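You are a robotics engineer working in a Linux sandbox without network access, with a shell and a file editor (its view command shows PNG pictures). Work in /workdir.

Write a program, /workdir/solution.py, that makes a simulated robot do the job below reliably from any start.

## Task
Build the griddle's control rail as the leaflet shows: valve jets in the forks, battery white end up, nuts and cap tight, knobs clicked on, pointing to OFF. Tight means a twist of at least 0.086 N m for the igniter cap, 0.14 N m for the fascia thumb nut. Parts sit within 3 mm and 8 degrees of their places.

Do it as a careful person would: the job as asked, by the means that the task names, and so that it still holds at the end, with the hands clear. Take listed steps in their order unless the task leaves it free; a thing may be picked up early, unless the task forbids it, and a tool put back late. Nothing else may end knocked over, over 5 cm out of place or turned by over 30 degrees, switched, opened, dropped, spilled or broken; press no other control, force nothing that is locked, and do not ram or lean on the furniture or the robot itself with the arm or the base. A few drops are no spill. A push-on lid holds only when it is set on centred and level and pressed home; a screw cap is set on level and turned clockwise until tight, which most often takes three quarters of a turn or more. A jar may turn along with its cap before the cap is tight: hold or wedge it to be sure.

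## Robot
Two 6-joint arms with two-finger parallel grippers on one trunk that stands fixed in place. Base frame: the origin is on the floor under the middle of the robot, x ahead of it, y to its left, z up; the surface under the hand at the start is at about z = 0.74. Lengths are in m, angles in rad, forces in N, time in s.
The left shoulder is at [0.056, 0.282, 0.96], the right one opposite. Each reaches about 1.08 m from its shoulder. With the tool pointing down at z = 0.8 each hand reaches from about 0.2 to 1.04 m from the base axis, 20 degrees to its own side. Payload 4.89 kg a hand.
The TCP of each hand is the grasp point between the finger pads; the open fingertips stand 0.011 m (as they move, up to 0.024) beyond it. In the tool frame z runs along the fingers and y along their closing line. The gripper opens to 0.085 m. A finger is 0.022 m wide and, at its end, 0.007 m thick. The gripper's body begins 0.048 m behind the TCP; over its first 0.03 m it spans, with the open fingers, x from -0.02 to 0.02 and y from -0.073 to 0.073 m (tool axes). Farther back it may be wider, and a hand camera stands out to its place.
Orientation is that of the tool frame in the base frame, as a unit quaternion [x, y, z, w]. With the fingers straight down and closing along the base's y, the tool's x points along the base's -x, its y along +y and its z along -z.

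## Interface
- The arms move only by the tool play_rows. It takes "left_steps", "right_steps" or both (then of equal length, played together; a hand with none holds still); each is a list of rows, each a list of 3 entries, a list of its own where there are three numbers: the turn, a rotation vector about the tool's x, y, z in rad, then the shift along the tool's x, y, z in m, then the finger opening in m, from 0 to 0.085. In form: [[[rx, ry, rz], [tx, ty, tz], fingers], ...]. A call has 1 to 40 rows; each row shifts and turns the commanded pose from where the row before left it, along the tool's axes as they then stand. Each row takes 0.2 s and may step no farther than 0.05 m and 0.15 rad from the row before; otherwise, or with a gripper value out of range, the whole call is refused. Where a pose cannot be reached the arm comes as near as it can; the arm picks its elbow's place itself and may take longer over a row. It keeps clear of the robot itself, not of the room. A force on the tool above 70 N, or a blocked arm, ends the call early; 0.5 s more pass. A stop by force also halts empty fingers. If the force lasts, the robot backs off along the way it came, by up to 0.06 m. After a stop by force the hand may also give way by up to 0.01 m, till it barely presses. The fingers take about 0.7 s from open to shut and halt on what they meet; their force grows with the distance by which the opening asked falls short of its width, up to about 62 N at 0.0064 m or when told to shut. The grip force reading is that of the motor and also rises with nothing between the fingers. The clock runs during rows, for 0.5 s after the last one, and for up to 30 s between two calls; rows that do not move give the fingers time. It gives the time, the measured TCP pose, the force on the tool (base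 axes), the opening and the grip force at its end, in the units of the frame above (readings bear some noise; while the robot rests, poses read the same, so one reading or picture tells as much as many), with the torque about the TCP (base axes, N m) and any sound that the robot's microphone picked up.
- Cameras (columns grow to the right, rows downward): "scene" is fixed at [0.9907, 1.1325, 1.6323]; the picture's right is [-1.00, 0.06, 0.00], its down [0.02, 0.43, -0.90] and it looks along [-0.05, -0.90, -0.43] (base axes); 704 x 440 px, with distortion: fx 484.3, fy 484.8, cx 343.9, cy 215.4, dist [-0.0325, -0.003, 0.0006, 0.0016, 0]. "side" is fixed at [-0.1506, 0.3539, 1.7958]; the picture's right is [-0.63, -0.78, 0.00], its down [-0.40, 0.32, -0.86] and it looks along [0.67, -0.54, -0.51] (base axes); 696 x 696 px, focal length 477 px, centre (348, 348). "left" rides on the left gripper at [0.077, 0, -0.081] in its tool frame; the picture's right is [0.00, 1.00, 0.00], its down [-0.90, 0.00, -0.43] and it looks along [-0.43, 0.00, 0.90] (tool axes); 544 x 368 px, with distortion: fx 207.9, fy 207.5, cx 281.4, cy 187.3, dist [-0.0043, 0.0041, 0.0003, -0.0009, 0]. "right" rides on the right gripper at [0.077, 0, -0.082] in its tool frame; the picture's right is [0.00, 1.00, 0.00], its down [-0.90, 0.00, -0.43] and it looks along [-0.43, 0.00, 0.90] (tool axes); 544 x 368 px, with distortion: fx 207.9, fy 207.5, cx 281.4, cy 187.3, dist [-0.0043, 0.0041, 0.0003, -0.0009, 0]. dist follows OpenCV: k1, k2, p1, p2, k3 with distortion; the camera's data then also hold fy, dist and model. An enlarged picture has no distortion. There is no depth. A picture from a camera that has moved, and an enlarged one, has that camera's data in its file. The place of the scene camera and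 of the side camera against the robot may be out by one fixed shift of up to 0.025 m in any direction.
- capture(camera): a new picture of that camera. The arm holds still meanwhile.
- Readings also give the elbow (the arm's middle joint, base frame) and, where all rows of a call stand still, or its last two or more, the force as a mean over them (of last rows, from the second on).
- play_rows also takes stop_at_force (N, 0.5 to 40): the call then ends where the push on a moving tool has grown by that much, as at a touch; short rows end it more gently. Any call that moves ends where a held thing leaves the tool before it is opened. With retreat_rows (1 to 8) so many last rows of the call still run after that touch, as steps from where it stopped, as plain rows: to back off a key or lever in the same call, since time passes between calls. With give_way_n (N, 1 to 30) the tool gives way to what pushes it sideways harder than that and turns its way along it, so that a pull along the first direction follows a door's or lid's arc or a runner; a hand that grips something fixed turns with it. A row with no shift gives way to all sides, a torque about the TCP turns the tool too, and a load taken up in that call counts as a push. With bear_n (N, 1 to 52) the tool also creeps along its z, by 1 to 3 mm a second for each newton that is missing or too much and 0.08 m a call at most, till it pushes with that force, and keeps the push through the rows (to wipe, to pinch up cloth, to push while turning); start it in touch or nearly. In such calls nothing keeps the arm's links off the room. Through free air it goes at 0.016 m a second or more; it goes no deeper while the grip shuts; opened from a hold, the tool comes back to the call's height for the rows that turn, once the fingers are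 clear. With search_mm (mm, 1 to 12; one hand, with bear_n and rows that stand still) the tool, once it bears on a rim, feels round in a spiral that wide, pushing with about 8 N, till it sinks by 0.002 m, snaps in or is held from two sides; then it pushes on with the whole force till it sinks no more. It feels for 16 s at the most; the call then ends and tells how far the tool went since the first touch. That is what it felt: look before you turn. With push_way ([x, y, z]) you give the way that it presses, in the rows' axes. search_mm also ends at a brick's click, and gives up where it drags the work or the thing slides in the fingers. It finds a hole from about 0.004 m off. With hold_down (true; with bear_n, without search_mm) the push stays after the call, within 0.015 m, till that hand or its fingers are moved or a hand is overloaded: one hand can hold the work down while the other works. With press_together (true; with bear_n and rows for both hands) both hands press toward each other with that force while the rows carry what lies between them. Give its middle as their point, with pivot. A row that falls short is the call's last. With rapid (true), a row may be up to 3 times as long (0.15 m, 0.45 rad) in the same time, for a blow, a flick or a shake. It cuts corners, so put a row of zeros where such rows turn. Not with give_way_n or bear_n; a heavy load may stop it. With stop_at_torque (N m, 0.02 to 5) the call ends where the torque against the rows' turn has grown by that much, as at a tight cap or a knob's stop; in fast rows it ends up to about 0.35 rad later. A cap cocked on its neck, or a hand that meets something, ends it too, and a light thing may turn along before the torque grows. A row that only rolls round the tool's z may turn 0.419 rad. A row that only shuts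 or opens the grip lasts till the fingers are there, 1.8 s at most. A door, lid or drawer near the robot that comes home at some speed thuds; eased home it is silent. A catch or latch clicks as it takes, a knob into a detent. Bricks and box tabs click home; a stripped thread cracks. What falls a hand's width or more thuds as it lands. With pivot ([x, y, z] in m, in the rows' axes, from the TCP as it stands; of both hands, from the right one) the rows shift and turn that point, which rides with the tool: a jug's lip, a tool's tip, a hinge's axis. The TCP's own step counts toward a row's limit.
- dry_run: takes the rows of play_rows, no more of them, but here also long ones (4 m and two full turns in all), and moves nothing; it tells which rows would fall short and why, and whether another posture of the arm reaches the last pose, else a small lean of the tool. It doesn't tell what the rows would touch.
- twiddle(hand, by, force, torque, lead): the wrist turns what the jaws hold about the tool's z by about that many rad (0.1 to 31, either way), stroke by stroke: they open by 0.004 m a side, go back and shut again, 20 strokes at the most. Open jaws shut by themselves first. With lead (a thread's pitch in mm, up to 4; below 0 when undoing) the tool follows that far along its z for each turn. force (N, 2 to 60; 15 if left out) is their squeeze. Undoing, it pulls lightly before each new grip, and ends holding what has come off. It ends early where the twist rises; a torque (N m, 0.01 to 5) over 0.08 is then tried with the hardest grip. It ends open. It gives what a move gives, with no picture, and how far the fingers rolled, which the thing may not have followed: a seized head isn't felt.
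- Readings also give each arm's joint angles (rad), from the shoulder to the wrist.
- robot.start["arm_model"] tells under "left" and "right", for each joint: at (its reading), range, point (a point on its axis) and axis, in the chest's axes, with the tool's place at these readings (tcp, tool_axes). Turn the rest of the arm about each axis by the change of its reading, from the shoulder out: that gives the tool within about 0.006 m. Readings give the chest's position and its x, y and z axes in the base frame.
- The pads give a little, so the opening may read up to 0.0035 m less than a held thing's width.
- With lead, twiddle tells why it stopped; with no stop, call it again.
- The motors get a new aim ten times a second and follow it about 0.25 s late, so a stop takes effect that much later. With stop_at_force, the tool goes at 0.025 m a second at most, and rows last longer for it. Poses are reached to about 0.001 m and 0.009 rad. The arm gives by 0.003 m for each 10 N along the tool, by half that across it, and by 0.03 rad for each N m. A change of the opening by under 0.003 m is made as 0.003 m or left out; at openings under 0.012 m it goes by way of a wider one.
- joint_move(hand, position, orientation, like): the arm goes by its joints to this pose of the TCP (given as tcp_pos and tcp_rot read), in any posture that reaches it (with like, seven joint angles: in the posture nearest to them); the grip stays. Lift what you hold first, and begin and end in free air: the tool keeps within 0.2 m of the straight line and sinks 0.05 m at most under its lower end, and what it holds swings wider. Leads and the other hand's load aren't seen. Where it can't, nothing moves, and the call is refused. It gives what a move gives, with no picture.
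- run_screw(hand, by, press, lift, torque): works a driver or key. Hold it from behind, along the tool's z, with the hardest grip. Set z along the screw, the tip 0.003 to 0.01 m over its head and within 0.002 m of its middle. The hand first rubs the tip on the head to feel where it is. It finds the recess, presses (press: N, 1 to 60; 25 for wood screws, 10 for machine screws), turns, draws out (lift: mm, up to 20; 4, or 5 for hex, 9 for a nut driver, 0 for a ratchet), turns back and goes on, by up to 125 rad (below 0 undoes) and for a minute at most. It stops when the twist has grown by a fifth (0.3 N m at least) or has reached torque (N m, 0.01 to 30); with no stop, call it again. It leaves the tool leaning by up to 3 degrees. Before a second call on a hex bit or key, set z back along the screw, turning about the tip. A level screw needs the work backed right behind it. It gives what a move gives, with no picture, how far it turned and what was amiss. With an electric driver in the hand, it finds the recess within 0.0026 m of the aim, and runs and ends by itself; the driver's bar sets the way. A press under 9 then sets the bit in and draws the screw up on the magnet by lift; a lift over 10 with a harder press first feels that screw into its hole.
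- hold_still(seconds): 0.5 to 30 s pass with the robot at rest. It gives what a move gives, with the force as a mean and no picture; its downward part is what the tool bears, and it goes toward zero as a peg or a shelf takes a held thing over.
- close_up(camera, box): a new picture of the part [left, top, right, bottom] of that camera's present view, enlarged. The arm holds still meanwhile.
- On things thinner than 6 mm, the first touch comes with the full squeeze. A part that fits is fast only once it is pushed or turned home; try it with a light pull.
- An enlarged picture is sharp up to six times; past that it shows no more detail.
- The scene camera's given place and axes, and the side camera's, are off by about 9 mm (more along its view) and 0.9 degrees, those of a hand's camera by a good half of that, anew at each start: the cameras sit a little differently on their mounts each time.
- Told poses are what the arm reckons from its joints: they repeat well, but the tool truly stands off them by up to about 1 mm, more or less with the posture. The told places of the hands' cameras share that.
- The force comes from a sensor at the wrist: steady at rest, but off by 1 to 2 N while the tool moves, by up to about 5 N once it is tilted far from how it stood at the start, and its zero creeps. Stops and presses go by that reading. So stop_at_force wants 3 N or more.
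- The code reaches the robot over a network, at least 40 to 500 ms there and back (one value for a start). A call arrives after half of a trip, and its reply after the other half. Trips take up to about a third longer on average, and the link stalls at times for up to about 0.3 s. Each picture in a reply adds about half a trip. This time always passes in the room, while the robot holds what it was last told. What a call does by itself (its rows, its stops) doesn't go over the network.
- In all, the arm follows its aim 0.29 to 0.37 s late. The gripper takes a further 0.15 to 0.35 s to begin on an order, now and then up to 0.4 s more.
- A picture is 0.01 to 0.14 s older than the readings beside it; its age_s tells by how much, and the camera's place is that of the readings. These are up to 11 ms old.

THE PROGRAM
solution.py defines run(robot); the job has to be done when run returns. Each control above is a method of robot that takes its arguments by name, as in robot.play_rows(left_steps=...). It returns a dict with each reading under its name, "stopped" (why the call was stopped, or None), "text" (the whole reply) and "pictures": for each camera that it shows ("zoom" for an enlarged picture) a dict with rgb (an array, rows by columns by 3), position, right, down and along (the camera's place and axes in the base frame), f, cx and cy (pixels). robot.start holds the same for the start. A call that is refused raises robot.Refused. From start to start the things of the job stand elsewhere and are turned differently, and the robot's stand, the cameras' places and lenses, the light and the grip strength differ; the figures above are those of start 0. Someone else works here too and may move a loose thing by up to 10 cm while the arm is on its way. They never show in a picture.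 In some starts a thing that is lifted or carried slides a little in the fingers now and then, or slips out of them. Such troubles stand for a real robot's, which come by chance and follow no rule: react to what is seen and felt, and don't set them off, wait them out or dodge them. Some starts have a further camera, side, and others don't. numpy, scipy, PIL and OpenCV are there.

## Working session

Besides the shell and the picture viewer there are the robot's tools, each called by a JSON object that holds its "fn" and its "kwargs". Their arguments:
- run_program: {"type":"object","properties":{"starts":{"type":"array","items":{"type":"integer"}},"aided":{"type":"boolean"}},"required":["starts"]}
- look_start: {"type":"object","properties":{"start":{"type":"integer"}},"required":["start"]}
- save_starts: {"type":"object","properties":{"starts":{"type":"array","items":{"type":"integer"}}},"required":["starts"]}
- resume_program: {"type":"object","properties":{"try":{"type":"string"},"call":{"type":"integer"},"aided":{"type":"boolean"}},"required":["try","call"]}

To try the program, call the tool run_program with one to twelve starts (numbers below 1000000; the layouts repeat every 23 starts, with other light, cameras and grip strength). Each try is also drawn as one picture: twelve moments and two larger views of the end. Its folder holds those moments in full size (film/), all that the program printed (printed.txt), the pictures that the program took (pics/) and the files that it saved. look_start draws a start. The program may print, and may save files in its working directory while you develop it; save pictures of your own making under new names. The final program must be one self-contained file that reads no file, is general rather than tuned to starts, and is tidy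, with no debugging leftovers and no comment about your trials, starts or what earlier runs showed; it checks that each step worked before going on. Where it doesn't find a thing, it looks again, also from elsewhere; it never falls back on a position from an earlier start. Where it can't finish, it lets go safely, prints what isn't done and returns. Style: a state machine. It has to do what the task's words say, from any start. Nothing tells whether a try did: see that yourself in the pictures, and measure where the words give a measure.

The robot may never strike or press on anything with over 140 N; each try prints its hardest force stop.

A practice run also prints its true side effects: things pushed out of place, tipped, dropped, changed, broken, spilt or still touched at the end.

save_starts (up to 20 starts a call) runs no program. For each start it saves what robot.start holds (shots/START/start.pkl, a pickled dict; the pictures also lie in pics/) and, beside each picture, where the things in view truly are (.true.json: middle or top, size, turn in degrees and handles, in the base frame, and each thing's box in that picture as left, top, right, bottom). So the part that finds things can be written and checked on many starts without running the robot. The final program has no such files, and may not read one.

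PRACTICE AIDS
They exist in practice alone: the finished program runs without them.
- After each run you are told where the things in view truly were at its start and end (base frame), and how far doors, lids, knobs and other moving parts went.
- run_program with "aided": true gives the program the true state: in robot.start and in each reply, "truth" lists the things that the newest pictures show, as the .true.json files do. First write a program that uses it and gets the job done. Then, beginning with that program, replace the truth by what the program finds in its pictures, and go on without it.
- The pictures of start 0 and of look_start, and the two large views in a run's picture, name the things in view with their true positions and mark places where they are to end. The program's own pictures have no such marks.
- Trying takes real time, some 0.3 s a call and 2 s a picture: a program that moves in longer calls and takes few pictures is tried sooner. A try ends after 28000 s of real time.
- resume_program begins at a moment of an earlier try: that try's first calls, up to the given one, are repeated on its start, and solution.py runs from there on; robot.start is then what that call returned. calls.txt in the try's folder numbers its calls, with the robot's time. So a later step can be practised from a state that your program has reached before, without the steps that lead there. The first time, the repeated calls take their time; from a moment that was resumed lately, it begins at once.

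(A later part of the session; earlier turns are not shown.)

```bash
cd /workdir && cat dev/src/80_assemble.py dev/src/77_haul.py dev/src/60_arm.py
```

```text
# --------------------------------------------------------------------------
# Putting parts in their places
# --------------------------------------------------------------------------

SEATED, SLIDING_FORCE = 2 * MM, 10
# A thread's pitch in millimetres, the length over which it is screwed on, and the twist that counts as tight.
THREADS = {"nut": (1.0, 7 * MM, 0.14), "cap": (2.0, 5 * MM, 0.086)}


def check_assembly(crew):
    """Looks at both ends of the rail and at its middle, to know how it stands before the fascia goes on."""
    bench, views = crew.bench, []
    for y in (0.12, -0.12):
        point = carry(bench.rail, (0, y, 0.06))
        views += crew.close_views(point, 0.085, count=1)
    track_assembly(bench, views, bench.rail[:3, 3], slack(1e-4, 0.02, 0.005, 0.001), (5, 3, 2, 1.3, 0.8, 0.6))


def present(crew, move):
    """Holds the part beside and above its seat, measures both in one picture, and returns the seat."""
    arm, bench, kind, seat = move.arm, crew.bench, move.part.kind, move.target
    tool = seat @ inverse(arm.held.frame)
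    aside = -0.09 * seat[:3, 0] if kind.name == "fascia" else -0.03 * tool[:3, 0]
    hover = shifted(tool, (kind.entry + HOVER) * Z + aside)
    hover[:3, 3] = arm.kinematics.drawn_in(hover[:3, 3], hover[:3, 2])[0]
    crew.travel(arm, hover)
    view = arm.look(kind.shape.surround(arm.tool @ arm.held.frame, 0.012), ball(seat[:3, 3] + 0.01 * Z, 0.04))
    measure_hold(arm, view)
    held, before = (kind.shape, view.tool @ arm.held.frame), bench.rail
    snap("present", view, bench.assembly() + [held])  #dev
    seat = track_assembly(bench, [view], seat[:3, 3], slack(1e-4, 0.0005, 0.003, 0.001), (4, 3, 2, 1.3, 0.8, 0.6),
                          [held]) @ seat
    move.target = bench.rail @ inverse(before) @ move.target
    if kind.name != "fascia":
        shape, frame = counterpart(bench, seat)
        others = [held] + [body for body in bench.assembly() if body[1] is not frame]
        lifted = [(shape, shifted(frame, (seat - move.target)[:3, 3]))]
        motion = displacement(lifted, pose(None, seat[:3, 3]), [view], slack(1e-4, 1e-4, 0.001, 1e-5), (1.3, 0.8, 0.6), others)
        trace("counterpart", tw(seat, motion @ seat))  #dev
        seat = motion @ seat
    snap("present", view, bench.assembly() + [held])  #dev
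    return seat


def counterpart(bench, seat):
    """The body that a part meets at its seat: a valve or the barrel, or else the rail."""
    below = [part for part in bench.fitted if part.kind.name in ("valve", "barrel")
             and np.linalg.norm((part.frame - seat)[:2, 3]) < 0.01]
    return below[0].body if below else (RAIL, bench.rail)


def height_over(arm, seat):
    return float(((arm.tool @ arm.held.frame)[:3, 3] - seat[:3, 3]) @ Z)


def lower(arm, seat, depth, force=4):
    """Brings the held part over its seat and down until it touches, or to that height above the seat."""
    tool = aligned(arm, seat)
    arm.go(shifted(tool, max(arm.aim[2, 3] - tool[2, 3], 0) * Z))
    arm.go(shifted(tool, (arm.held.kind.entry + 0.006) * Z))
    arm.follow([shifted(tool, (arm.held.kind.entry + 0.005) * Z)])
    return arm.touch(shifted(tool, depth * Z), force, step=0.002)


def is_down(arm, seat, height=SEATED):
    """Whether the held part is as low as that over its seat. One that seems too high may only have slid in the fingers."""
    if height_over(arm, seat) > height:
        check_hold(arm)
    trace("height", hh(arm, seat))  #dev
    return height_over(arm, seat) < height


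def press(arm, force):
    """Goes on down until the held part bears with that force."""
    for _ in range(3):
        arm.bear(force, rows=6)
        if arm.force[2] > 0.6 * force:
            return


def ease(arm):
    arm.bear(2, rows=6)


def sink(arm, seat, height):
    """Lets the held part slide down to that height over its seat, feeling for the way in where it has to."""
    lower(arm, seat, -3 * MM)
    trace("touch", hh(arm, seat))  #dev
    press(arm, SLIDING_FORCE)
    if is_down(arm, seat, height):
        return True
    arm.bear(SLIDING_FORCE, search_mm=4)
    press(arm, SLIDING_FORCE)
    return is_down(arm, seat, height)


def slide_home(arm, seat):
    down = sink(arm, seat, SEATED)
    ease(arm)
    return down


def drop_in(arm, seat):
    """Feeds the battery into the barrel as far as the fingers allow."""
    drop = arm.held.kind.drop
    if lower(arm, seat, drop) and not is_down(arm, seat, drop + 8 * MM):
        arm.bear(5, search_mm=3)
        ease(arm)
    return is_down(arm, seat, drop + 8 * MM)


def recentre(arm, upright):
    """Takes the open fingers back to the thread's axis, at the height that they have reached."""
    arm.follow(arm.sweep(arm.aim, shifted(upright, (arm.tool[2, 3] - upright[2, 3]) * Z)))


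def tighten(arm, upright, wanted):
    """Turns on with the hardest grip until the wrist feels the wanted twist. Returns the most that it felt."""
    opening, twists = arm.opening, []
    for _ in range(3):
        arm.set_fingers(0)
        unloaded = arm.moment[2]
        for _ in range(5):
            arm.play([arm.aim @ pose(turn(Z, angle)) for angle in (0.06, 0.12, 0.18)], loaded=True)
            twists.append(arm.moment[2] - unloaded)
            if len(twists) > 1 and min(twists[-2:]) > wanted:
                break
        arm.set_fingers(opening)
        recentre(arm, upright)
        trace("twists", np.round(twists, 2))  #dev
        if min(twists[-2:]) > wanted:
            break
    return sorted(twists)[-2]


def screw_home(arm, seat):
    """Sets a nut or the cap on its thread and turns it tight. One that binds early is undone again."""
    pitch, length, tight = THREADS[arm.held.kind.name]
    down = sink(arm, seat, length + 3 * MM)
    ease(arm)
    if not down:
        return False
    upright = aligned(arm, seat)
    for _ in range(3):
        stopped = arm.twiddle(by=2 * np.pi * (length / MM + 3) / pitch / 3, force=15, torque=tight, lead=pitch)
        recentre(arm, upright)
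        trace("twiddled", hh(arm, seat))  #dev
        if stopped:
            break
    if height_over(arm, seat) < 3 * MM and tighten(arm, upright, tight + 0.05) > tight:
        return True
    for _ in range(3):
        if arm.twiddle(by=-25, force=30, lead=-pitch):
            break
    arm.set_fingers(0)
    return False


def click_home(arm, seat):
    """Presses a knob onto its stem until it snaps on. Where nothing is heard, a light pull tells whether it did."""
    arm.heard = ""
    down = sink(arm, seat, 4 * MM)
    for force in (22, 34, 44, 52):
        if down and "snap" not in arm.heard:
            arm.bear(force, rows=6)
    trace("pressed", hh(arm, seat), arm.heard)  #dev
    ease(arm)
    return "snap" in arm.heard or down and arm.touch(shifted(arm.aim, 8 * MM * Z), 4, step=0.001)


SEATINGS = {"barrel": slide_home, "valve": slide_home, "fascia": slide_home, "nut": screw_home, "battery": drop_in,
            "cap": screw_home, "knob": click_home}


def check_seated(crew, arm, kind, seat):
    """Looks at a part that has just been let go. True if it sits in its place."""
    shape, others = kind.shape, crew.bench.bodies()
    view = arm.look(shape.surround(seat, 0.02))
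    frame = fit(shape, seat, [view], slack(0.02, 0.05, 0.002, 0.002), others=others)
    score = edge_support(shape, frame, [view], others)
    trace("after", round(score, 2), tw(seat, frame))  #dev
    snap("after", view, [(shape, frame)] + crew.bench.assembly())  #dev
    truth_of(arm.robot, kind.name, "rail")  #dev
    return score > FAIR_SCORE and gap(frame, seat) < 2.5 * MM and np.linalg.norm(turn_between(seat, frame)) < 0.1

# --------------------------------------------------------------------------
# Where one hand cannot reach the fascia's middle, both hands bring it nearer: their shut fingers
# lean forward and press on its ends
# --------------------------------------------------------------------------

HAUL_LIFT, HAUL_GAP, HAUL_PRESS = 6 * MM, 6 * MM, 18
SHUT_FINGERS = block("black", (-11, 11), (-7.4, 7.4), (-6, fingertip(0) / MM)).corners


@dataclass
class Haul:
    """Each hand's pose in the fascia's frame, and the fascia's poses on the way and at the end."""
    part: Part
    holds: list
    way: list
    target: np.ndarray


def end_holds(arm, frame, bench):
    """The poses, in the fascia's frame, at which a hand's shut fingertips meet the end on its side."""
    facing = np.sign(frame[1, 1])
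    end = facing * arm.side
    holds = []
    for forward, outward, azimuth in sorted(itertools.product(np.arange(0, 1, 0.12), (0.08, 0.33), np.arange(4)),
                                            key=lambda angles: angles[0] + angles[1] + 0.1 * (angles[2] % 2)):
        hold = pose(turn(X, -end * outward) @ turn(Y, -facing * forward) @ turn(Z, azimuth * np.pi / 2) @ TOOL_DOWN,
                    (0, end * FASCIA_END, 0.02))
        for _ in range(3):
            corners = carry(frame @ hold, SHUT_FINGERS)
            hold = shifted(hold, (1.2 * MM - np.min(corners[:, 2] - bench.ground(corners, 3 * MM))) * Z)
            corners = carry(hold, SHUT_FINGERS) - FASCIA_UNDERSIDE * Z
            cut = np.array([a + (b - a) * a[2] / (a[2] - b[2]) for a in corners for b in corners if a[2] < 0 < b[2]])
            if not len(cut):
                break
            inner = cut[end * cut[:, 1] < np.min(end * cut[:, 1]) + 0.3 * MM]
            middle = (inner[:, 0].min() + inner[:, 0].max()) / 2
            hold = shifted(hold, (0.04 * frame[2, 0] - middle, end * FASCIA_END - inner[0, 1], 0))
        else:
            holds.append(hold)
    return holds


def beside(tool, frame, distance):
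    """A hand's pose moved outward, along the fascia."""
    return shifted(tool, distance * frame[:3, 1] * np.sign((tool - frame)[:3, 3] @ frame[:3, 1]))


def haul_way(start, target):
    """Up, across and down. The fascia keeps whatever lean it has until it is let go."""
    yaw = angle_about(Z, start[:3, 1], target[:3, 1])
    end = pose(turn(Z, yaw) @ start[:3, :3], target[:3, 3])
    end = shifted(end, (target[2, 3] - FASCIA.lowest(end)) * Z)
    level = max(FASCIA.lowest(start), target[2, 3]) + HAUL_LIFT
    return [start] + [shifted(frame, (level - FASCIA.lowest(frame)) * Z) for frame in (start, end)] + [end]


def plan_haul(planner):
    """The shortest haul to where one hand can take the fascia; failing that, one that brings it nearer."""
    crew, room, start = planner.crew, planner.room, planner.part.frame
    bench = crew.bench
    holds = [[hold for hold in end_holds(arm, start, bench) if all(room.takes_shut(arm, tool, MARGINS[1]) for tool in (
        start @ hold, beside(start @ hold, start, HAUL_GAP), shifted(beside(start @ hold, start, HAUL_GAP), 0.05 * Z)))]
             for arm in crew.arms]
    if start[2, 2] < 0.9 or not all(holds):
        return None
    rotation = bench.rail[:3, :3] @ turn(Z, np.pi * (start[1, 1] < 0))
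    targets = [pose(rotation, place)
               for place in Grid(bench.board, (0.087, 0.145), (-0.3, 0.3), 0.01).points[:, ::2].reshape(-1, 3)]
    ready = (target for target in sorted(targets, key=lambda target: gap(target, start))
             if all(planner.direct(shifted(target, offset), MARGINS[0]) for offset in (0.004 * X, -0.004 * X)))
    nearer = sorted((target for target in targets
                     if planner.remoteness(target[:3, 3]) < planner.remoteness(start[:3, 3]) - 0.015),
                    key=lambda target: planner.remoteness(target[:3, 3]))
    for target in itertools.chain(ready, nearer):
        way = haul_way(start, target)
        frames = [way[-1]] + [blend(way[1], way[2], share) for share in np.linspace(1, 0.1, 6)]
        if all(room.off_things(FASCIA, frame, 6 * MM) >= 6 * MM for frame in [target] + frames):
            chosen = [next((hold for hold in choice if all(room.takes_shut(arm, tool, MARGINS[0]) for tool in (
                beside(way[-1] @ hold, way[-1], HAUL_GAP), *(frame @ hold for frame in frames)))), None)
                      for arm, choice in zip(crew.arms, holds)]
            if all(hold is not None for hold in chosen):
                return Haul(planner.part, chosen, way, target)
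    return None


def carry_out(crew, haul):
    """Sets both hands at the fascia's ends, carries it between them and draws them off."""
    part, bench, views = haul.part, crew.bench, []
    for arm, hold in zip(crew.arms, haul.holds):
        arm.opening = 0.0
        crew.travel(arm, shifted(beside(part.frame @ hold, part.frame, HAUL_GAP), 0.05 * Z), alone=not views)
        views.append(arm.look(ball(carry(part.frame, hold[:3, 3] * [0, 0.85, 0]), 0.09)))
    refind(part, views, bench)
    way = haul_way(part.frame, haul.target)
    for arm, hold in zip(crew.arms, haul.holds):
        tool = beside(part.frame @ hold, part.frame, HAUL_GAP)
        arm.go(shifted(tool, 0.04 * Z))
        if arm.touch(shifted(tool, 0.002 * Z), 6, step=0.005):
            raise Setback("the fingers met something beside the fascia")
        arm.follow([tool])
    crew.play_both([arm.line(arm.aim, part.frame @ hold, 1) * 2 for arm, hold in zip(crew.arms, haul.holds)])
    frames = [way[0]] * 7
    for start, end in zip(way, way[1:]):
        frames += crew.arms[0].line(start, end, 0.005)
    bench.loose.remove(part)
    for first in range(0, len(frames) - 1, Arm.MOST_ROWS):
        since, *ahead = frames[first:first + Arm.MOST_ROWS + 1]
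        crew.play_both([[frame @ inverse(since) @ arm.aim for frame in ahead] for arm in crew.arms],
                       bear_n=HAUL_PRESS, press_together=True)
    crew.play_both([[beside(arm.aim, way[-1], share * 0.012) for share in (0.3, 0.6, 1, 1)] for arm in crew.arms])
    crew.play_both([[shifted(arm.aim, share * 0.06 * Z) for share in (0.3, 0.6, 1)] for arm in crew.arms])
    part.frame = haul.target
    bench.loose.append(part)

# --------------------------------------------------------------------------
# Arms
# --------------------------------------------------------------------------

EMPTY_WIDTH = 3 * MM


class Arm:
    """One arm with its gripper and camera. It keeps track of the pose last commanded."""

    ROW_SHIFT, ROW_TURN, ROW_ROLL, MOST_ROWS = 0.048, 0.145, 0.4, 40

    def __init__(self, robot, hand):
        self.robot, self.hand = robot, hand
        self.kinematics = Kinematics(robot.start, hand)
        self.reply = robot.start
        self.aim, self.doubt = self.tool, 1.0
        self.opening = min(self.reply[hand + "_opening"], WIDE_OPEN)
        self.camera = Camera(robot.start["pictures"][hand], self.tool)
        self.side = 1 if hand == "left" else -1
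        self.held = None  # a part, with its pose in the tool's frame
        self.heard = ""

    @property
    def tool(self):
        return pose(Rotation.from_quat(self.reply[self.hand + "_tcp_rot"]).as_matrix(),
                    self.reply[self.hand + "_tcp_pos"])

    @property
    def width(self):
        return self.reply[self.hand + "_opening"]

    @property
    def force(self):
        return np.array(self.reply[self.hand + "_ft_force"])

    @property
    def moment(self):
        return np.array(self.reply[self.hand + "_moment"])

    def bodies(self, tool):
        held = [(self.held.kind.shape, tool @ self.held.frame)] if self.held else []
        return [(gripper_shape(self.width if self.held else self.opening), tool)] + held

    def rows(self, path):
        """The rows that lead through poses, which are then taken as commanded."""
        rows = []
        for target in path:
            shift = self.aim[:3, :3].T @ (target[:3, 3] - self.aim[:3, 3])
            rows.append([turn_between(self.aim, target).round(7).tolist(), shift.round(7).tolist(), float(self.opening)])
            self.aim = target
        return {self.hand + "_steps": rows}

    def resync(self, reply):
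        """After a call that moved the commanded pose by itself, goes on from the measured one."""
        self.reply = reply
        self.aim, self.doubt = self.tool, 25.0

    def play(self, path, loaded=False, **options):
        """Runs through poses, one to a row. Returns why it was stopped, or None."""
        for first in range(0, len(path), self.MOST_ROWS):
            self.reply = self.robot.play_rows(**self.rows(path[first:first + self.MOST_ROWS]), **options)
            self.heard += self.reply["text"].partition("heard:")[2].partition("\n")[0]
            if self.held and (self.width < EMPTY_WIDTH or "left the tool" in (self.reply["stopped"] or "")):
                raise Setback(f"the {self.held.kind.name} slipped from the fingers")
            if self.reply["stopped"] or "bear_n" in options:
                self.resync(self.reply)
                return self.reply["stopped"]
        if not loaded:
            gain = 1.0 if gap(self.aim, self.tool) > 3 * MM else self.doubt / (self.doubt + 1)
            self.aim = blend(self.aim, self.tool, gain)
            self.doubt = self.doubt * (1 - gain) + 0.02 if gain < 1 else 1.0
        return None

    def _rows_needed(self, start, end, step):
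        spin = turn_between(start, end)
        only_roll = gap(start, end) < 1e-9 and np.hypot(spin[0], spin[1]) < 1e-9
        return max(gap(start, end) / step, np.linalg.norm(spin) / (self.ROW_ROLL if only_roll else self.ROW_TURN))

    def line(self, start, end, step=ROW_SHIFT):
        count = max(1, int(np.ceil(self._rows_needed(start, end, step))))
        return [blend(start, end, (i + 1) / count) for i in range(count)]

    def _resample(self, corners):
        """Evenly spaced rows along a dense chain of poses."""
        costs = np.cumsum([0] + [max(gap(a, b) / self.ROW_SHIFT, np.linalg.norm(turn_between(a, b)) / self.ROW_TURN)
                                 for a, b in zip(corners, corners[1:])])
        marks = np.linspace(0, costs[-1], max(1, int(np.ceil(costs[-1]))) + 1)[1:]
        places = np.interp(marks, costs + 1e-9 * np.arange(len(costs)), np.arange(len(costs)))
        return [blend(corners[min(int(p), len(corners) - 2)], corners[min(int(p), len(corners) - 2) + 1],
                      p - min(int(p), len(corners) - 2)) for p in places[:-1]] + [corners[-1]]

    def sweep(self, start, end):
        """Rows from one pose to another that stay within reach and within the wrist's range."""
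        kinematics = self.kinematics
        rolls = kinematics.roll(start), kinematics.roll(end)
        lean = Rotation.from_matrix(swing(start[:3, 2], end[:3, 2])).as_rotvec()
        count = int(max(gap(start, end) / 0.03, abs(rolls[1] - rolls[0]) / 0.15, np.linalg.norm(lean) / 0.15)) + 1
        between = [kinematics.rolled(start[:3, 3] + s * (end[:3, 3] - start[:3, 3]), turn(lean, s) @ start[:3, 2],
                                     rolls[0] + s * (rolls[1] - rolls[0])) for s in np.arange(1, count) / count]
        return self._resample([start] + between + [end])

    def raised(self, tool, level):
        if tool[2, 3] >= level:
            return tool
        position, _ = self.kinematics.drawn_in(np.array([tool[0, 3], tool[1, 3], level]), tool[:3, 2])
        return pose(tool[:3, :3], position)

    def follow(self, path):
        """Runs through poses in free air."""
        target = path[-1]
        for _ in range(2):
            if self.play(path + [target]):
                raise Setback(f"the {self.hand} arm was stopped on its way: {self.reply['stopped']}")
            if gap(self.tool, target) < 3 * MM:
                return
            path = self.line(self.aim, target)
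        raise Setback(f"the {self.hand} arm fell short of its aim")

    def go(self, target, step=ROW_SHIFT):
        self.follow(self.line(self.aim, target, step))

    def go_over(self, target, level):
        """Up to a level, across, and down to the target."""
        corners = [self.aim, self.raised(self.aim, level), self.raised(target, level), target]
        self.follow([row for start, end in zip(corners, corners[1:]) if start is not end
                     for row in self.sweep(start, end)])

    def touch(self, target, force, step=0.003):
        """Moves straight toward the target until it feels the force. True if it did."""
        return self.play(self.line(self.aim, target, step), stop_at_force=force) is not None

    def bear(self, force, rows=3, **options):
        """Pushes straight down with a steady force."""
        return self.play([self.aim] * rows, bear_n=force, push_way=(-self.aim[2, :3]).round(5).tolist(), **options)

    def set_fingers(self, opening):
        self.opening = float(np.clip(opening, 0, WIDE_OPEN))
        self.play([self.aim], loaded=True)

    def twiddle(self, **options):
        """Turns what is between the fingers, stroke by stroke. Returns why it was stopped, or None."""
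        self.resync(self.robot.twiddle(hand=self.hand, **options))
        self.opening = min(self.width, WIDE_OPEN)
        return self.reply["stopped"]

    def look(self, *clouds, box=None):
        """An enlarged picture that holds clouds of points, or of a box in the camera's view."""
        if box is None:
            box = self.camera.box_round(self.tool, np.vstack(clouds))
        picture = self.robot.close_up(camera=self.hand, box=box)["pictures"]["zoom"]
        return View(picture, self.camera, self.width)
```

```bash
cd /workdir && cat dev/src/00_head.py dev/src/25_parts.py dev/src/48_bench.py dev/src/55_grips.py
```

```text
"""Builds the griddle's control rail in the order of its leaflet.

Lengths are in metres, except in the shape tables, which are in millimetres.
A pose is a 4 x 4 matrix in the robot's base frame.
"""
import functools
import itertools
from dataclasses import dataclass, field

import cv2
import numpy as np
from scipy import ndimage
from scipy.spatial import ConvexHull, cKDTree
from scipy.spatial.transform import Rotation

HANDS = ("left", "right")
MM = 0.001
X, Y, Z = np.eye(3)


class Setback(Exception):
    """A step did not work; the state machine looks again and retries it."""


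# --------------------------------------------------------------------------
# Rigid geometry
# --------------------------------------------------------------------------

def unit(vector):
    return vector / max(np.linalg.norm(vector), 1e-12)


def turn(axis, angle=1.0):
    return cv2.Rodrigues(np.asarray(axis, float) * angle)[0]


def pose(rotation=None, position=(0, 0, 0)):
    result = np.eye(4)
    if rotation is not None:
        result[:3, :3] = rotation
    result[:3, 3] = position
    return result


def inverse(frame):
    return pose(frame[:3, :3].T, -frame[:3, :3].T @ frame[:3, 3])


def carry(frame, points):
    return np.asarray(points) @ frame[:3, :3].T + frame[:3, 3]


def shifted(frame, offset):
    return pose(frame[:3, :3], frame[:3, 3] + offset)


def turn_between(start, end):
    """The rotation vector, in the axes of start, that leads to end."""
    return Rotation.from_matrix(start[:3, :3].T @ end[:3, :3]).as_rotvec()


def angle_between(a, b):
    return float(np.arccos(np.clip(unit(a) @ unit(b), -1, 1)))


def angle_about(axis, a, b):
    a, b = a - axis * (a @ axis), b - axis * (b @ axis)
    return float(np.arctan2(axis @ np.cross(a, b), a @ b))


def swing(a, b):
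    """The least rotation that takes the direction a to b."""
    axis = np.cross(a, b)
    if np.linalg.norm(axis) < 1e-9:
        axis = np.cross(a, X if abs(a[0]) < 0.9 else Y)
    return turn(unit(axis), angle_between(a, b))


def wrap(angle, period=2 * np.pi):
    return (angle + period / 2) % period - period / 2


def blend(start, end, share):
    return pose(start[:3, :3] @ turn(turn_between(start, end), share),
                start[:3, 3] + share * (end[:3, 3] - start[:3, 3]))


def flattened(frame, level):
    return pose(turn(Z, angle_about(Z, X, frame[:3, 0])), (frame[0, 3], frame[1, 3], level))


def gap(a, b):
    return float(np.linalg.norm(a[:3, 3] - b[:3, 3]))


TOOL_DOWN = turn(Y, np.pi)


# --------------------------------------------------------------------------
# The parts. Each frame has its origin under the part's middle; on the finished rail all frames are
# parallel, with x toward the forks and y toward the gas inlet.
# --------------------------------------------------------------------------

SOCKETS = (145, 80, -80, -145)
POSTS = (195, -195)
BOARD_HEIGHT = 12 * MM
WIDE_OPEN = 85 * MM
BOARD_SPAN, NAME_PLATE = ((-150, 180), (-420, 420)), ((-149, -130), (316, 420))
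FASCIA_END, FASCIA_TOP, FASCIA_UNDERSIDE, DIAL_PITCH = 215 * MM, 10.8 * MM, 9.3 * MM, 65 * MM


def rail_pieces():
    pieces = [block("black", (-16, 16), (-210, 210), (15, 39), 1.0),
              block("steel", (-16, 16), (-16, 16), (39, 51)),
              lathe("brass", (210, 11), (220, 11), at=(0, 0, 27), axis=Y, sides=6, outlined=False),
              lathe("brass", (220, 7), (236, 7), at=(0, 0, 27), axis=Y, sides=12, outlined=False)]
    for side in (-1, 1):
        pieces += [stroke((13.8 * side, -13, 51), (13.8 * side, 13, 51)),
                   stroke((-13, 13.8 * side, 51), (13, 13.8 * side, 51)),
                   block("steel", (-50, 50), (170 * side - 14.7, 170 * side + 14.7), (0, 3))]
    for y in SOCKETS:
        pieces += [lathe("brass", (39, 11.9), (51, 11.9), at=(0, y, 0)), rim(6.6, (0, y, 50)), rim(7.7, (0, y, 51)),
                   block("steel", (24.3, 31.7), (y + 5.7, y + 8.7), (39, 61.3)),
                   block("steel", (24.3, 31.7), (y - 8.7, y - 5.7), (39, 61.3)),
                   block("steel", (16, 32), (y - 9, y + 9), (36, 39), outlined=False)]
    for y in POSTS:
        pieces += [lathe("steel", (39, 8), (75, 8), at=(0, y, 0)),
                   lathe("steel", (75, 2.8), (91.2, 2.8), (92, 2.0), at=(0, y, 0), sides=12)]
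    return pieces


def fascia_pieces():
    pieces = [block("sage", (-29, 29), (-215, 215), (0, 10.8)), rim(11.4, (0, 0, 10.8))]
    for y in SOCKETS:
        pieces += [rim(5.5, (0, y, 10.8)), rim(28, (0, y, 10.8))]
    return pieces + [rim(3.5, (0, y, 10.8)) for y in POSTS]


RAIL = Shape(*rail_pieces(), spacing=2)
FASCIA = Shape(*fascia_pieces(), spacing=3, most_per_edge=28)
BOARD = Shape(block("mat", *BOARD_SPAN, (-12, 0)), spacing=12)
VALVE = Shape(lathe("brass", (0, 5.5), (0.8, 6.3), (11, 6.3)),
              block("brass", (-10.9, 10.9), (-10.9, 10.9), (11, 33), 1.8),
              lathe("brass", (33, 4), (60.3, 4), (61.3, 3), sides=16),
              lathe("brass", (11, 4.4), (32, 4.4), at=(0, 0, 17), axis=X, sides=16),
              lathe("brass", (32.6, 4.8), (40.8, 4.8), at=(0, 0, 17), axis=X, sides=16))
BARREL = Shape(block("black", (-13, 13), (-13, 13), (0, 12)),
               lathe("black", (12, 13.5), (33.2, 13.5), (34, 12.7)),
               lathe("black", (34, 10.5), (52.2, 10.5), (52.9, 9.8)), rim(8.4, (0, 0, 52.9)))
BATTERY = Shape(lathe("green", (0, 6.95), (35, 6.95)), lathe("white", (35, 6.95), (47.9, 6.95), (48.4, 6.45)),
                lathe("steel", (48.4, 2.5), (50, 2.5), sides=12))
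CAP = Shape(lathe("black", (0, 14.6), (21.8, 14.6), (22.7, 13.8)),
            lathe("red", (22.7, 11.1), (24.5, 11.1), (27.5, 8.1)), rim(11.3, (0, 0, 0), -Z))
NUT = Shape(lathe("steel", (0, 6.6), (3.8, 6.6)), lathe("steel", (3.8, 10.85), (13.5, 10.85)),
            rim(3.4, (0, 0, 13.5)), rim(3.4, (0, 0, 0), -Z))
KNOB = Shape(lathe("brown", (0, 17.9), (4.8, 17.9), (6.5, 16.1)),
             lathe("brown", (6.5, 12.1), (23.2, 12.1), (25.2, 10.1)),
             block("brown", (9, 19.2), (-4.4, 4.4), (6, 23.3), 1.3),
             block("white", (0, 11.5), (-1.6, 1.6), (25.2, 25.7)),
             block("white", (12, 18), (-1.6, 1.6), (23.3, 23.8)), rim(4.6, (0, 0, 0), -Z))
STANDS = Shape(*[lathe("beech", (0, 14.4), (12, 14.4), at=(x, y, 0), sides=16)
                 for x, y in itertools.product((-70, 30), (280, 355))],
               lathe("beech", (0, 14.9), (14, 14.9), at=(-105, 70, 0), sides=16), spacing=3)


@dataclass(frozen=True, eq=False)
class Kind:
    name: str
    shape: Shape
    places: tuple      # the (y, z) of each one on the finished rail
    period: float      # the turn about its axis that leaves it the same, or zero if any turn does
    telltales: tuple   # the materials that give it away in a picture
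    fingertips: tuple  # how far down it the fingers may reach to put it in its place
    azimuths: tuple    # and from which sides
    entry: float       # how far above its place it first meets its counterpart
    drop: float = 0.0  # how far above its place it is let go
    leans: tuple = (0,)  # how far the tool may lean against its axis


KINDS = {kind.name: kind for kind in (
    Kind("barrel", BARREL, ((0, 39),), np.pi / 2, ("black",), (16,), (0, np.pi / 6, np.pi / 3), 12 * MM),
    Kind("valve", VALVE, tuple((y, 40) for y in SOCKETS), 2 * np.pi, ("brass",), (14,), (0, np.pi), 11 * MM),
    Kind("fascia", FASCIA, ((0, 66),), 2 * np.pi, (), (1.6,), (np.pi / 2, -np.pi / 2), 35 * MM,
         leans=(0, 0.2, -0.2)),
    Kind("nut", NUT, tuple((y, 77) for y in POSTS), 0.0, ("steel", "white"), (3.5,), (0,), 15 * MM),
    Kind("battery", BATTERY, ((0, 52),), 0.0, ("green", "white"), (36,), (0,), 40 * MM, 7 * MM),
    Kind("cap", CAP, ((0, 82),), 0.0, ("black", "red"), (6, 13.7), (0,), 14 * MM),
    Kind("knob", KNOB, tuple((y, 81) for y in SOCKETS), 2 * np.pi, ("brown",), (9, 13.7),
         tuple(side + turned for turned in (0, 0.35, -0.35) for side in (0, np.pi)), 21 * MM))}


@dataclass(eq=False)
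class Part:
    kind: Kind
    frame: np.ndarray
    score: float = 0.0

    @property
    def body(self):
        return self.kind.shape, self.frame

    @property
    def centre(self):
        return carry(self.frame, self.kind.shape.centre)

    @property
    def tilt(self):
        return angle_between(self.frame[:3, 2], Z)

    def distances(self, points):
        return self.kind.shape.depths(carry(inverse(self.frame), points))


def fingertip(opening):
    """How far the fingertips stand beyond the TCP."""
    return np.sqrt(0.0575 ** 2 - (opening / 2 - 0.0055) ** 2) - 0.0332


def link(width, *corners):
    """A flat link of the gripper from its (y, z) outline."""
    return Solid(np.array([(x, y, z) for x in (-width, width) for y, z in corners]) * MM, "black", False)


@functools.cache
def _gripper(opening, fingers_only):
    pad, tip = opening / 2, fingertip(opening * MM) / MM
    knee = 55.2 + 6.9 * opening / 85, -63.5 - 23.8 * opening / 85
    pieces = [block("black", (-31, 31), (-38, 38), (-95, -65), 8, False),
              lathe("black", (-240, 40), (-95, 40), sides=12, outlined=False),
              Solid(np.array([(x, y, z) for x, z in ((56, -87), (97, -68), (108, -92), (66, -112), (35, -125))
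                              for y in (-45, 45)]) * MM, "other", False)]
    for side in (-1, 1):
        outlines = [(11, (pad, tip), (pad + 7.3, tip), (pad + 8.5, tip - 38), (pad, tip - 38)),
                    (13.5, (pad + 5, tip - 20), (pad + 12, tip - 22), (pad + 31, tip - 48), (pad + 28, tip - 57),
                     (pad + 2, tip - 48)),
                    (19.5, (pad + 2, tip - 42), (pad + 12, tip - 40), (20, -80), (8, -76)),
                    (9, (pad + 21, tip - 52), (pad + 30, tip - 46), (knee[0] + 7, knee[1]), (knee[0], knee[1] - 7),
                     (30, -90))]
        pieces += [link(width, *[(side * y, z) for y, z in corners]) for width, *corners in outlines]
    return Shape(*pieces[3 * fingers_only:], spacing=5)


def gripper_shape(opening, fingers_only=False):
    return _gripper(round(opening / MM), fingers_only)


# --------------------------------------------------------------------------
# The bench: what is known to be where
# --------------------------------------------------------------------------

class Bench:
    """The table, the board with the rail, and the parts found so far."""

    def __init__(self, board, rail, views):
        self.board, self.rail = board, rail
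        self.loose, self.fitted = [], []
        self.table_span = self._table_span(views)

    def _table_span(self, views):
        grid = Grid(shifted(self.board, -BOARD_HEIGHT * Z), (-0.4, 0.21), (-0.9, 0.9), 0.004)
        x, y = grid.local[..., 0], grid.local[..., 1]
        top = within(x, y, BOARD_SPAN, 0.012)
        for view in views:
            colours, shown = grid.lay(view, colours_of(view.balanced()))
            alike = likeness(colours)
            top |= shown & (alike[MATERIALS.index("wood")] > alike[MATERIALS.index("other")] + 2.5)
        rows = ndimage.binary_closing(top[:, np.abs(y[0]) < 0.4].mean(axis=1) > 0.5, iterations=2)
        columns = ndimage.binary_closing(top[np.abs(x[:, 0]) < 0.14].mean(axis=0) > 0.4, iterations=2)
        spans = []
        for inside, places in ((rows, x[:, 0]), (columns, y[0])):
            runs, _ = ndimage.label(inside)
            run = places[runs == runs[np.abs(places).argmin()]]
            spans.append((run.min() / MM, run.max() / MM))
        return spans

    @property
    def level(self):
        return self.board[2, 3]

    def local(self, points):
        return carry(inverse(self.board), points)

    def over(self, spans, points, margin):
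        local = self.local(points)
        return within(local[..., 0], local[..., 1], spans, margin)

    def on_board(self, points, margin=0.0):
        return self.over(BOARD_SPAN, points, margin)

    def on_table(self, points, margin=0.0):
        return self.over(self.table_span, points, margin)

    def ground(self, points, margin=0.0):
        return self.level - BOARD_HEIGHT * ~self.on_board(points, margin)

    def clearance(self, shape, frame):
        """How far a shape floats above the table or the board."""
        points = carry(frame, np.vstack([shape.corners, shape.edge_points]))
        return float(np.min(points[:, 2] - self.ground(points, -MM)))

    def bodies(self, without=()):
        """Everything that stands on the table or the board, as shapes with their poses."""
        return ([(RAIL, self.rail), (STANDS, self.board)]
                + [part.body for part in self.loose + self.fitted if part not in without])

    def assembly(self):
        return [(RAIL, self.rail)] + [part.body for part in self.fitted]

    def move_assembly(self, motion):
        """Takes note that the rail, which only stands on the board, has slid with all that is on it."""
        rail = flattened(motion @ self.rail, self.level)
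        for part in self.fitted:
            part.frame = rail @ inverse(self.rail) @ part.frame
        self.rail = rail

    def missing(self, kind):
        return len(kind.places) - sum(part.kind is kind for part in self.loose + self.fitted)

    def open_seats(self, kind):
        seats = [self.rail @ pose(None, (0, y * MM, z * MM)) for y, z in kind.places]
        return [seat for seat in seats if not any(part.kind is kind and gap(part.frame, seat) < 0.02
                                                  for part in self.fitted)]

# --------------------------------------------------------------------------
# Grips, and the room they need
# --------------------------------------------------------------------------

PAD_HALF_WIDTH, PAD_LENGTH, PALM_DEPTH = 11 * MM, 38 * MM, 66 * MM
STANDOFF = 65 * MM
KNUCKLE = Shape(Solid(0.068 * sphere_points(40), "other", False), spacing=20)


@dataclass(frozen=True, eq=False)
class Grip:
    """The tool's pose in a part's frame, the width held, and the length over which the pads bear."""
    tool: np.ndarray
    width: float
    bearing: float

    def spun(self, angle):
        return Grip(pose(turn(Z, angle)) @ self.tool, self.width, self.bearing)


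def grip_on(shape, azimuth, tilt, height, bite, aside=0.0):
    """The grip whose fingertips reach by bite past a point on the part's axis, or None if it would not hold."""
    rotation = turn(Z, azimuth) @ TOOL_DOWN @ turn(Y, tilt)
    x, y, z = ((shape.face_points - height * Z) @ rotation + [aside, 0, -bite]).T
    between = (np.abs(x) < PAD_HALF_WIDTH + MM) & (z < MM)
    if not between.any() or z.min() < -PALM_DEPTH:
        return None
    edges = y[between].min(), y[between].max()
    on_pad = (np.abs(x) < PAD_HALF_WIDTH - 1.5 * MM) & (z < -1.5 * MM) & (z > -PAD_LENGTH)
    facing = shape.face_normals @ rotation[:, 1]
    contacts = [np.column_stack([x, z])[on_pad & (np.abs(y - edge) < 0.35 * MM) & (side * facing > 0.96)]
                for side, edge in zip((-1, 1), edges)]
    if min(map(len, contacts)) < 3 or np.linalg.norm(contacts[0].mean(axis=0) - contacts[1].mean(axis=0)) > 3 * MM:
        return None
    width = edges[1] - edges[0]
    origin = height * Z + rotation @ [-aside, np.mean(edges), bite - fingertip(width)]
    return Grip(pose(rotation, origin), width, min(np.linalg.norm(np.ptp(c, axis=0)) for c in contacts))


def spins(kind):
    """The turns about its axis under which a part stays the same."""
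    return np.arange(0, 2 * np.pi - 0.01, kind.period or np.pi / 12)


@functools.cache
def fitting_grips(kind):
    """The grips from above with which a part can be put in its place."""
    grips = [grip_on(kind.shape, azimuth, lean, height * MM + PAD_HALF_WIDTH * abs(np.sin(lean)), 0)
             for height, azimuth, lean in itertools.product(kind.fingertips, kind.azimuths, kind.leans)]
    return [grip.spun(angle) for grip in grips for angle in spins(kind)]


@functools.cache
def all_grips(kind):
    """Grips from every side, for turning a part over or bringing it nearer, and their poses as one array."""
    top = kind.shape.corners[:, 2].max()
    grips = []
    for azimuth in np.arange(0, kind.period - 0.01, np.pi / 12) if kind.period else [0.0]:
        for tilt in np.radians(np.arange(-180, 180, 15)):
            for height, bite, aside in itertools.product((0.3, 0.5, 0.7), (0.5, 3.5, 7, 12), (-5.5, 0, 5.5)):
                grip = grip_on(kind.shape, azimuth, tilt, height * top, bite * MM, aside * MM)
                if grip and grip.bearing > 4.5 * MM:
                    grips.append(grip)
    grips = fitting_grips(kind) + [grip.spun(angle) for grip in grips for angle in spins(kind)]
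    return grips, np.array([grip.tool for grip in grips])


class Room:
    """The free space over the bench. The leaflet leans back from just behind the board."""

    LEAFLET_FOOT, LEAFLET_SLOPE, LEAFLET_HEIGHT = 0.205, 0.45, 0.27

    def __init__(self, bench, without=()):
        self.bench = bench
        self.points = np.vstack([carry(frame, np.vstack([shape.face_points, shape.edge_points]))
                                 for shape, frame in bench.bodies(without)])
        self.points = self.points[np.argsort(self.points[:, 2])]

    def above_ground(self, points):
        """The least distance of points from the table, the board and the leaflet."""
        local = self.bench.local(points)
        leaflet = np.maximum.reduce([self.LEAFLET_FOOT + self.LEAFLET_SLOPE * (local[:, 2] + BOARD_HEIGHT) - local[:, 0],
                                     local[:, 2] - self.LEAFLET_HEIGHT, np.abs(local[:, 1]) - 0.32])
        return float(min(np.min(points[:, 2] - self.bench.ground(points, 2 * MM)), leaflet.min()))

    def off_things(self, shape, frame, enough):
        """The distance of a shape from the things on the bench, up to what is enough."""
        corners = carry(frame, shape.corners)
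        near = self.points[np.searchsorted(self.points[:, 2], corners[:, 2].min() - enough):]
        near = near[(near[:, 1] > corners[:, 1].min() - enough) & (near[:, 1] < corners[:, 1].max() + enough)]
        local = carry(inverse(frame), near)
        local = local[np.all((local > shape.corners.min(axis=0) - enough) & (local < shape.corners.max(axis=0) + enough),
                             axis=1)]
        return float(shape.depths(local).min(initial=enough))

    def spares_wrist(self, arm, tool):
        return all(self.above_ground(knuckle[None]) > KNUCKLE.radius
                   and self.off_things(KNUCKLE, pose(None, knuckle), MM) >= MM
                   for knuckle in arm.kinematics.knuckles(tool))

    def admits(self, arm, tool, width, margin):
        """Whether the gripper can come to a pose, and open and close there about something of that width."""
        shut, opened = gripper_shape(width), gripper_shape(opening_for(width, margin))
        return (self.above_ground(carry(tool, shut.corners)) > 1.2 * MM
                and self.above_ground(carry(tool, opened.corners[opened.corners[:, 2] < 0])) > 3 * MM + margin
                and arm.kinematics.reaches(tool, backed(tool, STANDOFF), shifted(tool, 0.03 * Z))
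                and self.spares_wrist(arm, tool)
                and self.off_things(opened, tool, margin) >= margin and self.off_things(shut, tool, MM) >= MM)

    def takes_shut(self, arm, tool, margin):
        """Whether the gripper, shut and empty, keeps clear of the things and off the ground at a pose."""
        shut = gripper_shape(0)
        return (arm.kinematics.reaches(tool) and self.above_ground(carry(tool, shut.corners)) > 0.5 * MM
                and self.above_ground(carry(tool, shut.corners[shut.corners[:, 2] < 0])) > margin
                and self.off_things(shut, tool, margin) >= margin and self.spares_wrist(arm, tool))

    def passes(self, arm, tool, margin):
        """Whether the hand, with what it holds, keeps clear of everything at a pose."""
        return arm.kinematics.reaches(tool) and self.spares_wrist(arm, tool) and all(
            self.above_ground(carry(frame, shape.corners)) > margin and self.off_things(shape, frame, margin) >= margin
            for shape, frame in arm.bodies(tool))

    def spots(self, radius):
        """Places on one level, no farther off than the rail, with nothing standing within the radius."""
        points = Grid(self.bench.board, (-0.2, 0.02), (-0.6, 0.52), 0.0125).points.reshape(-1, 3)
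        level = self.bench.on_board(points, -radius) == self.bench.on_board(points, radius)
        points = points[level & self.bench.on_table(points, -0.055)]
        points[:, 2] = self.bench.ground(points)
        return points[cKDTree(self.points[::3, :2]).query(points[:, :2])[0] > radius]


def opening_for(width, margin):
    return min(width + 2 * (margin + 1.5 * MM), WIDE_OPEN)


def backed(tool, distance):
    return shifted(tool, -distance * tool[:3, 2])
```

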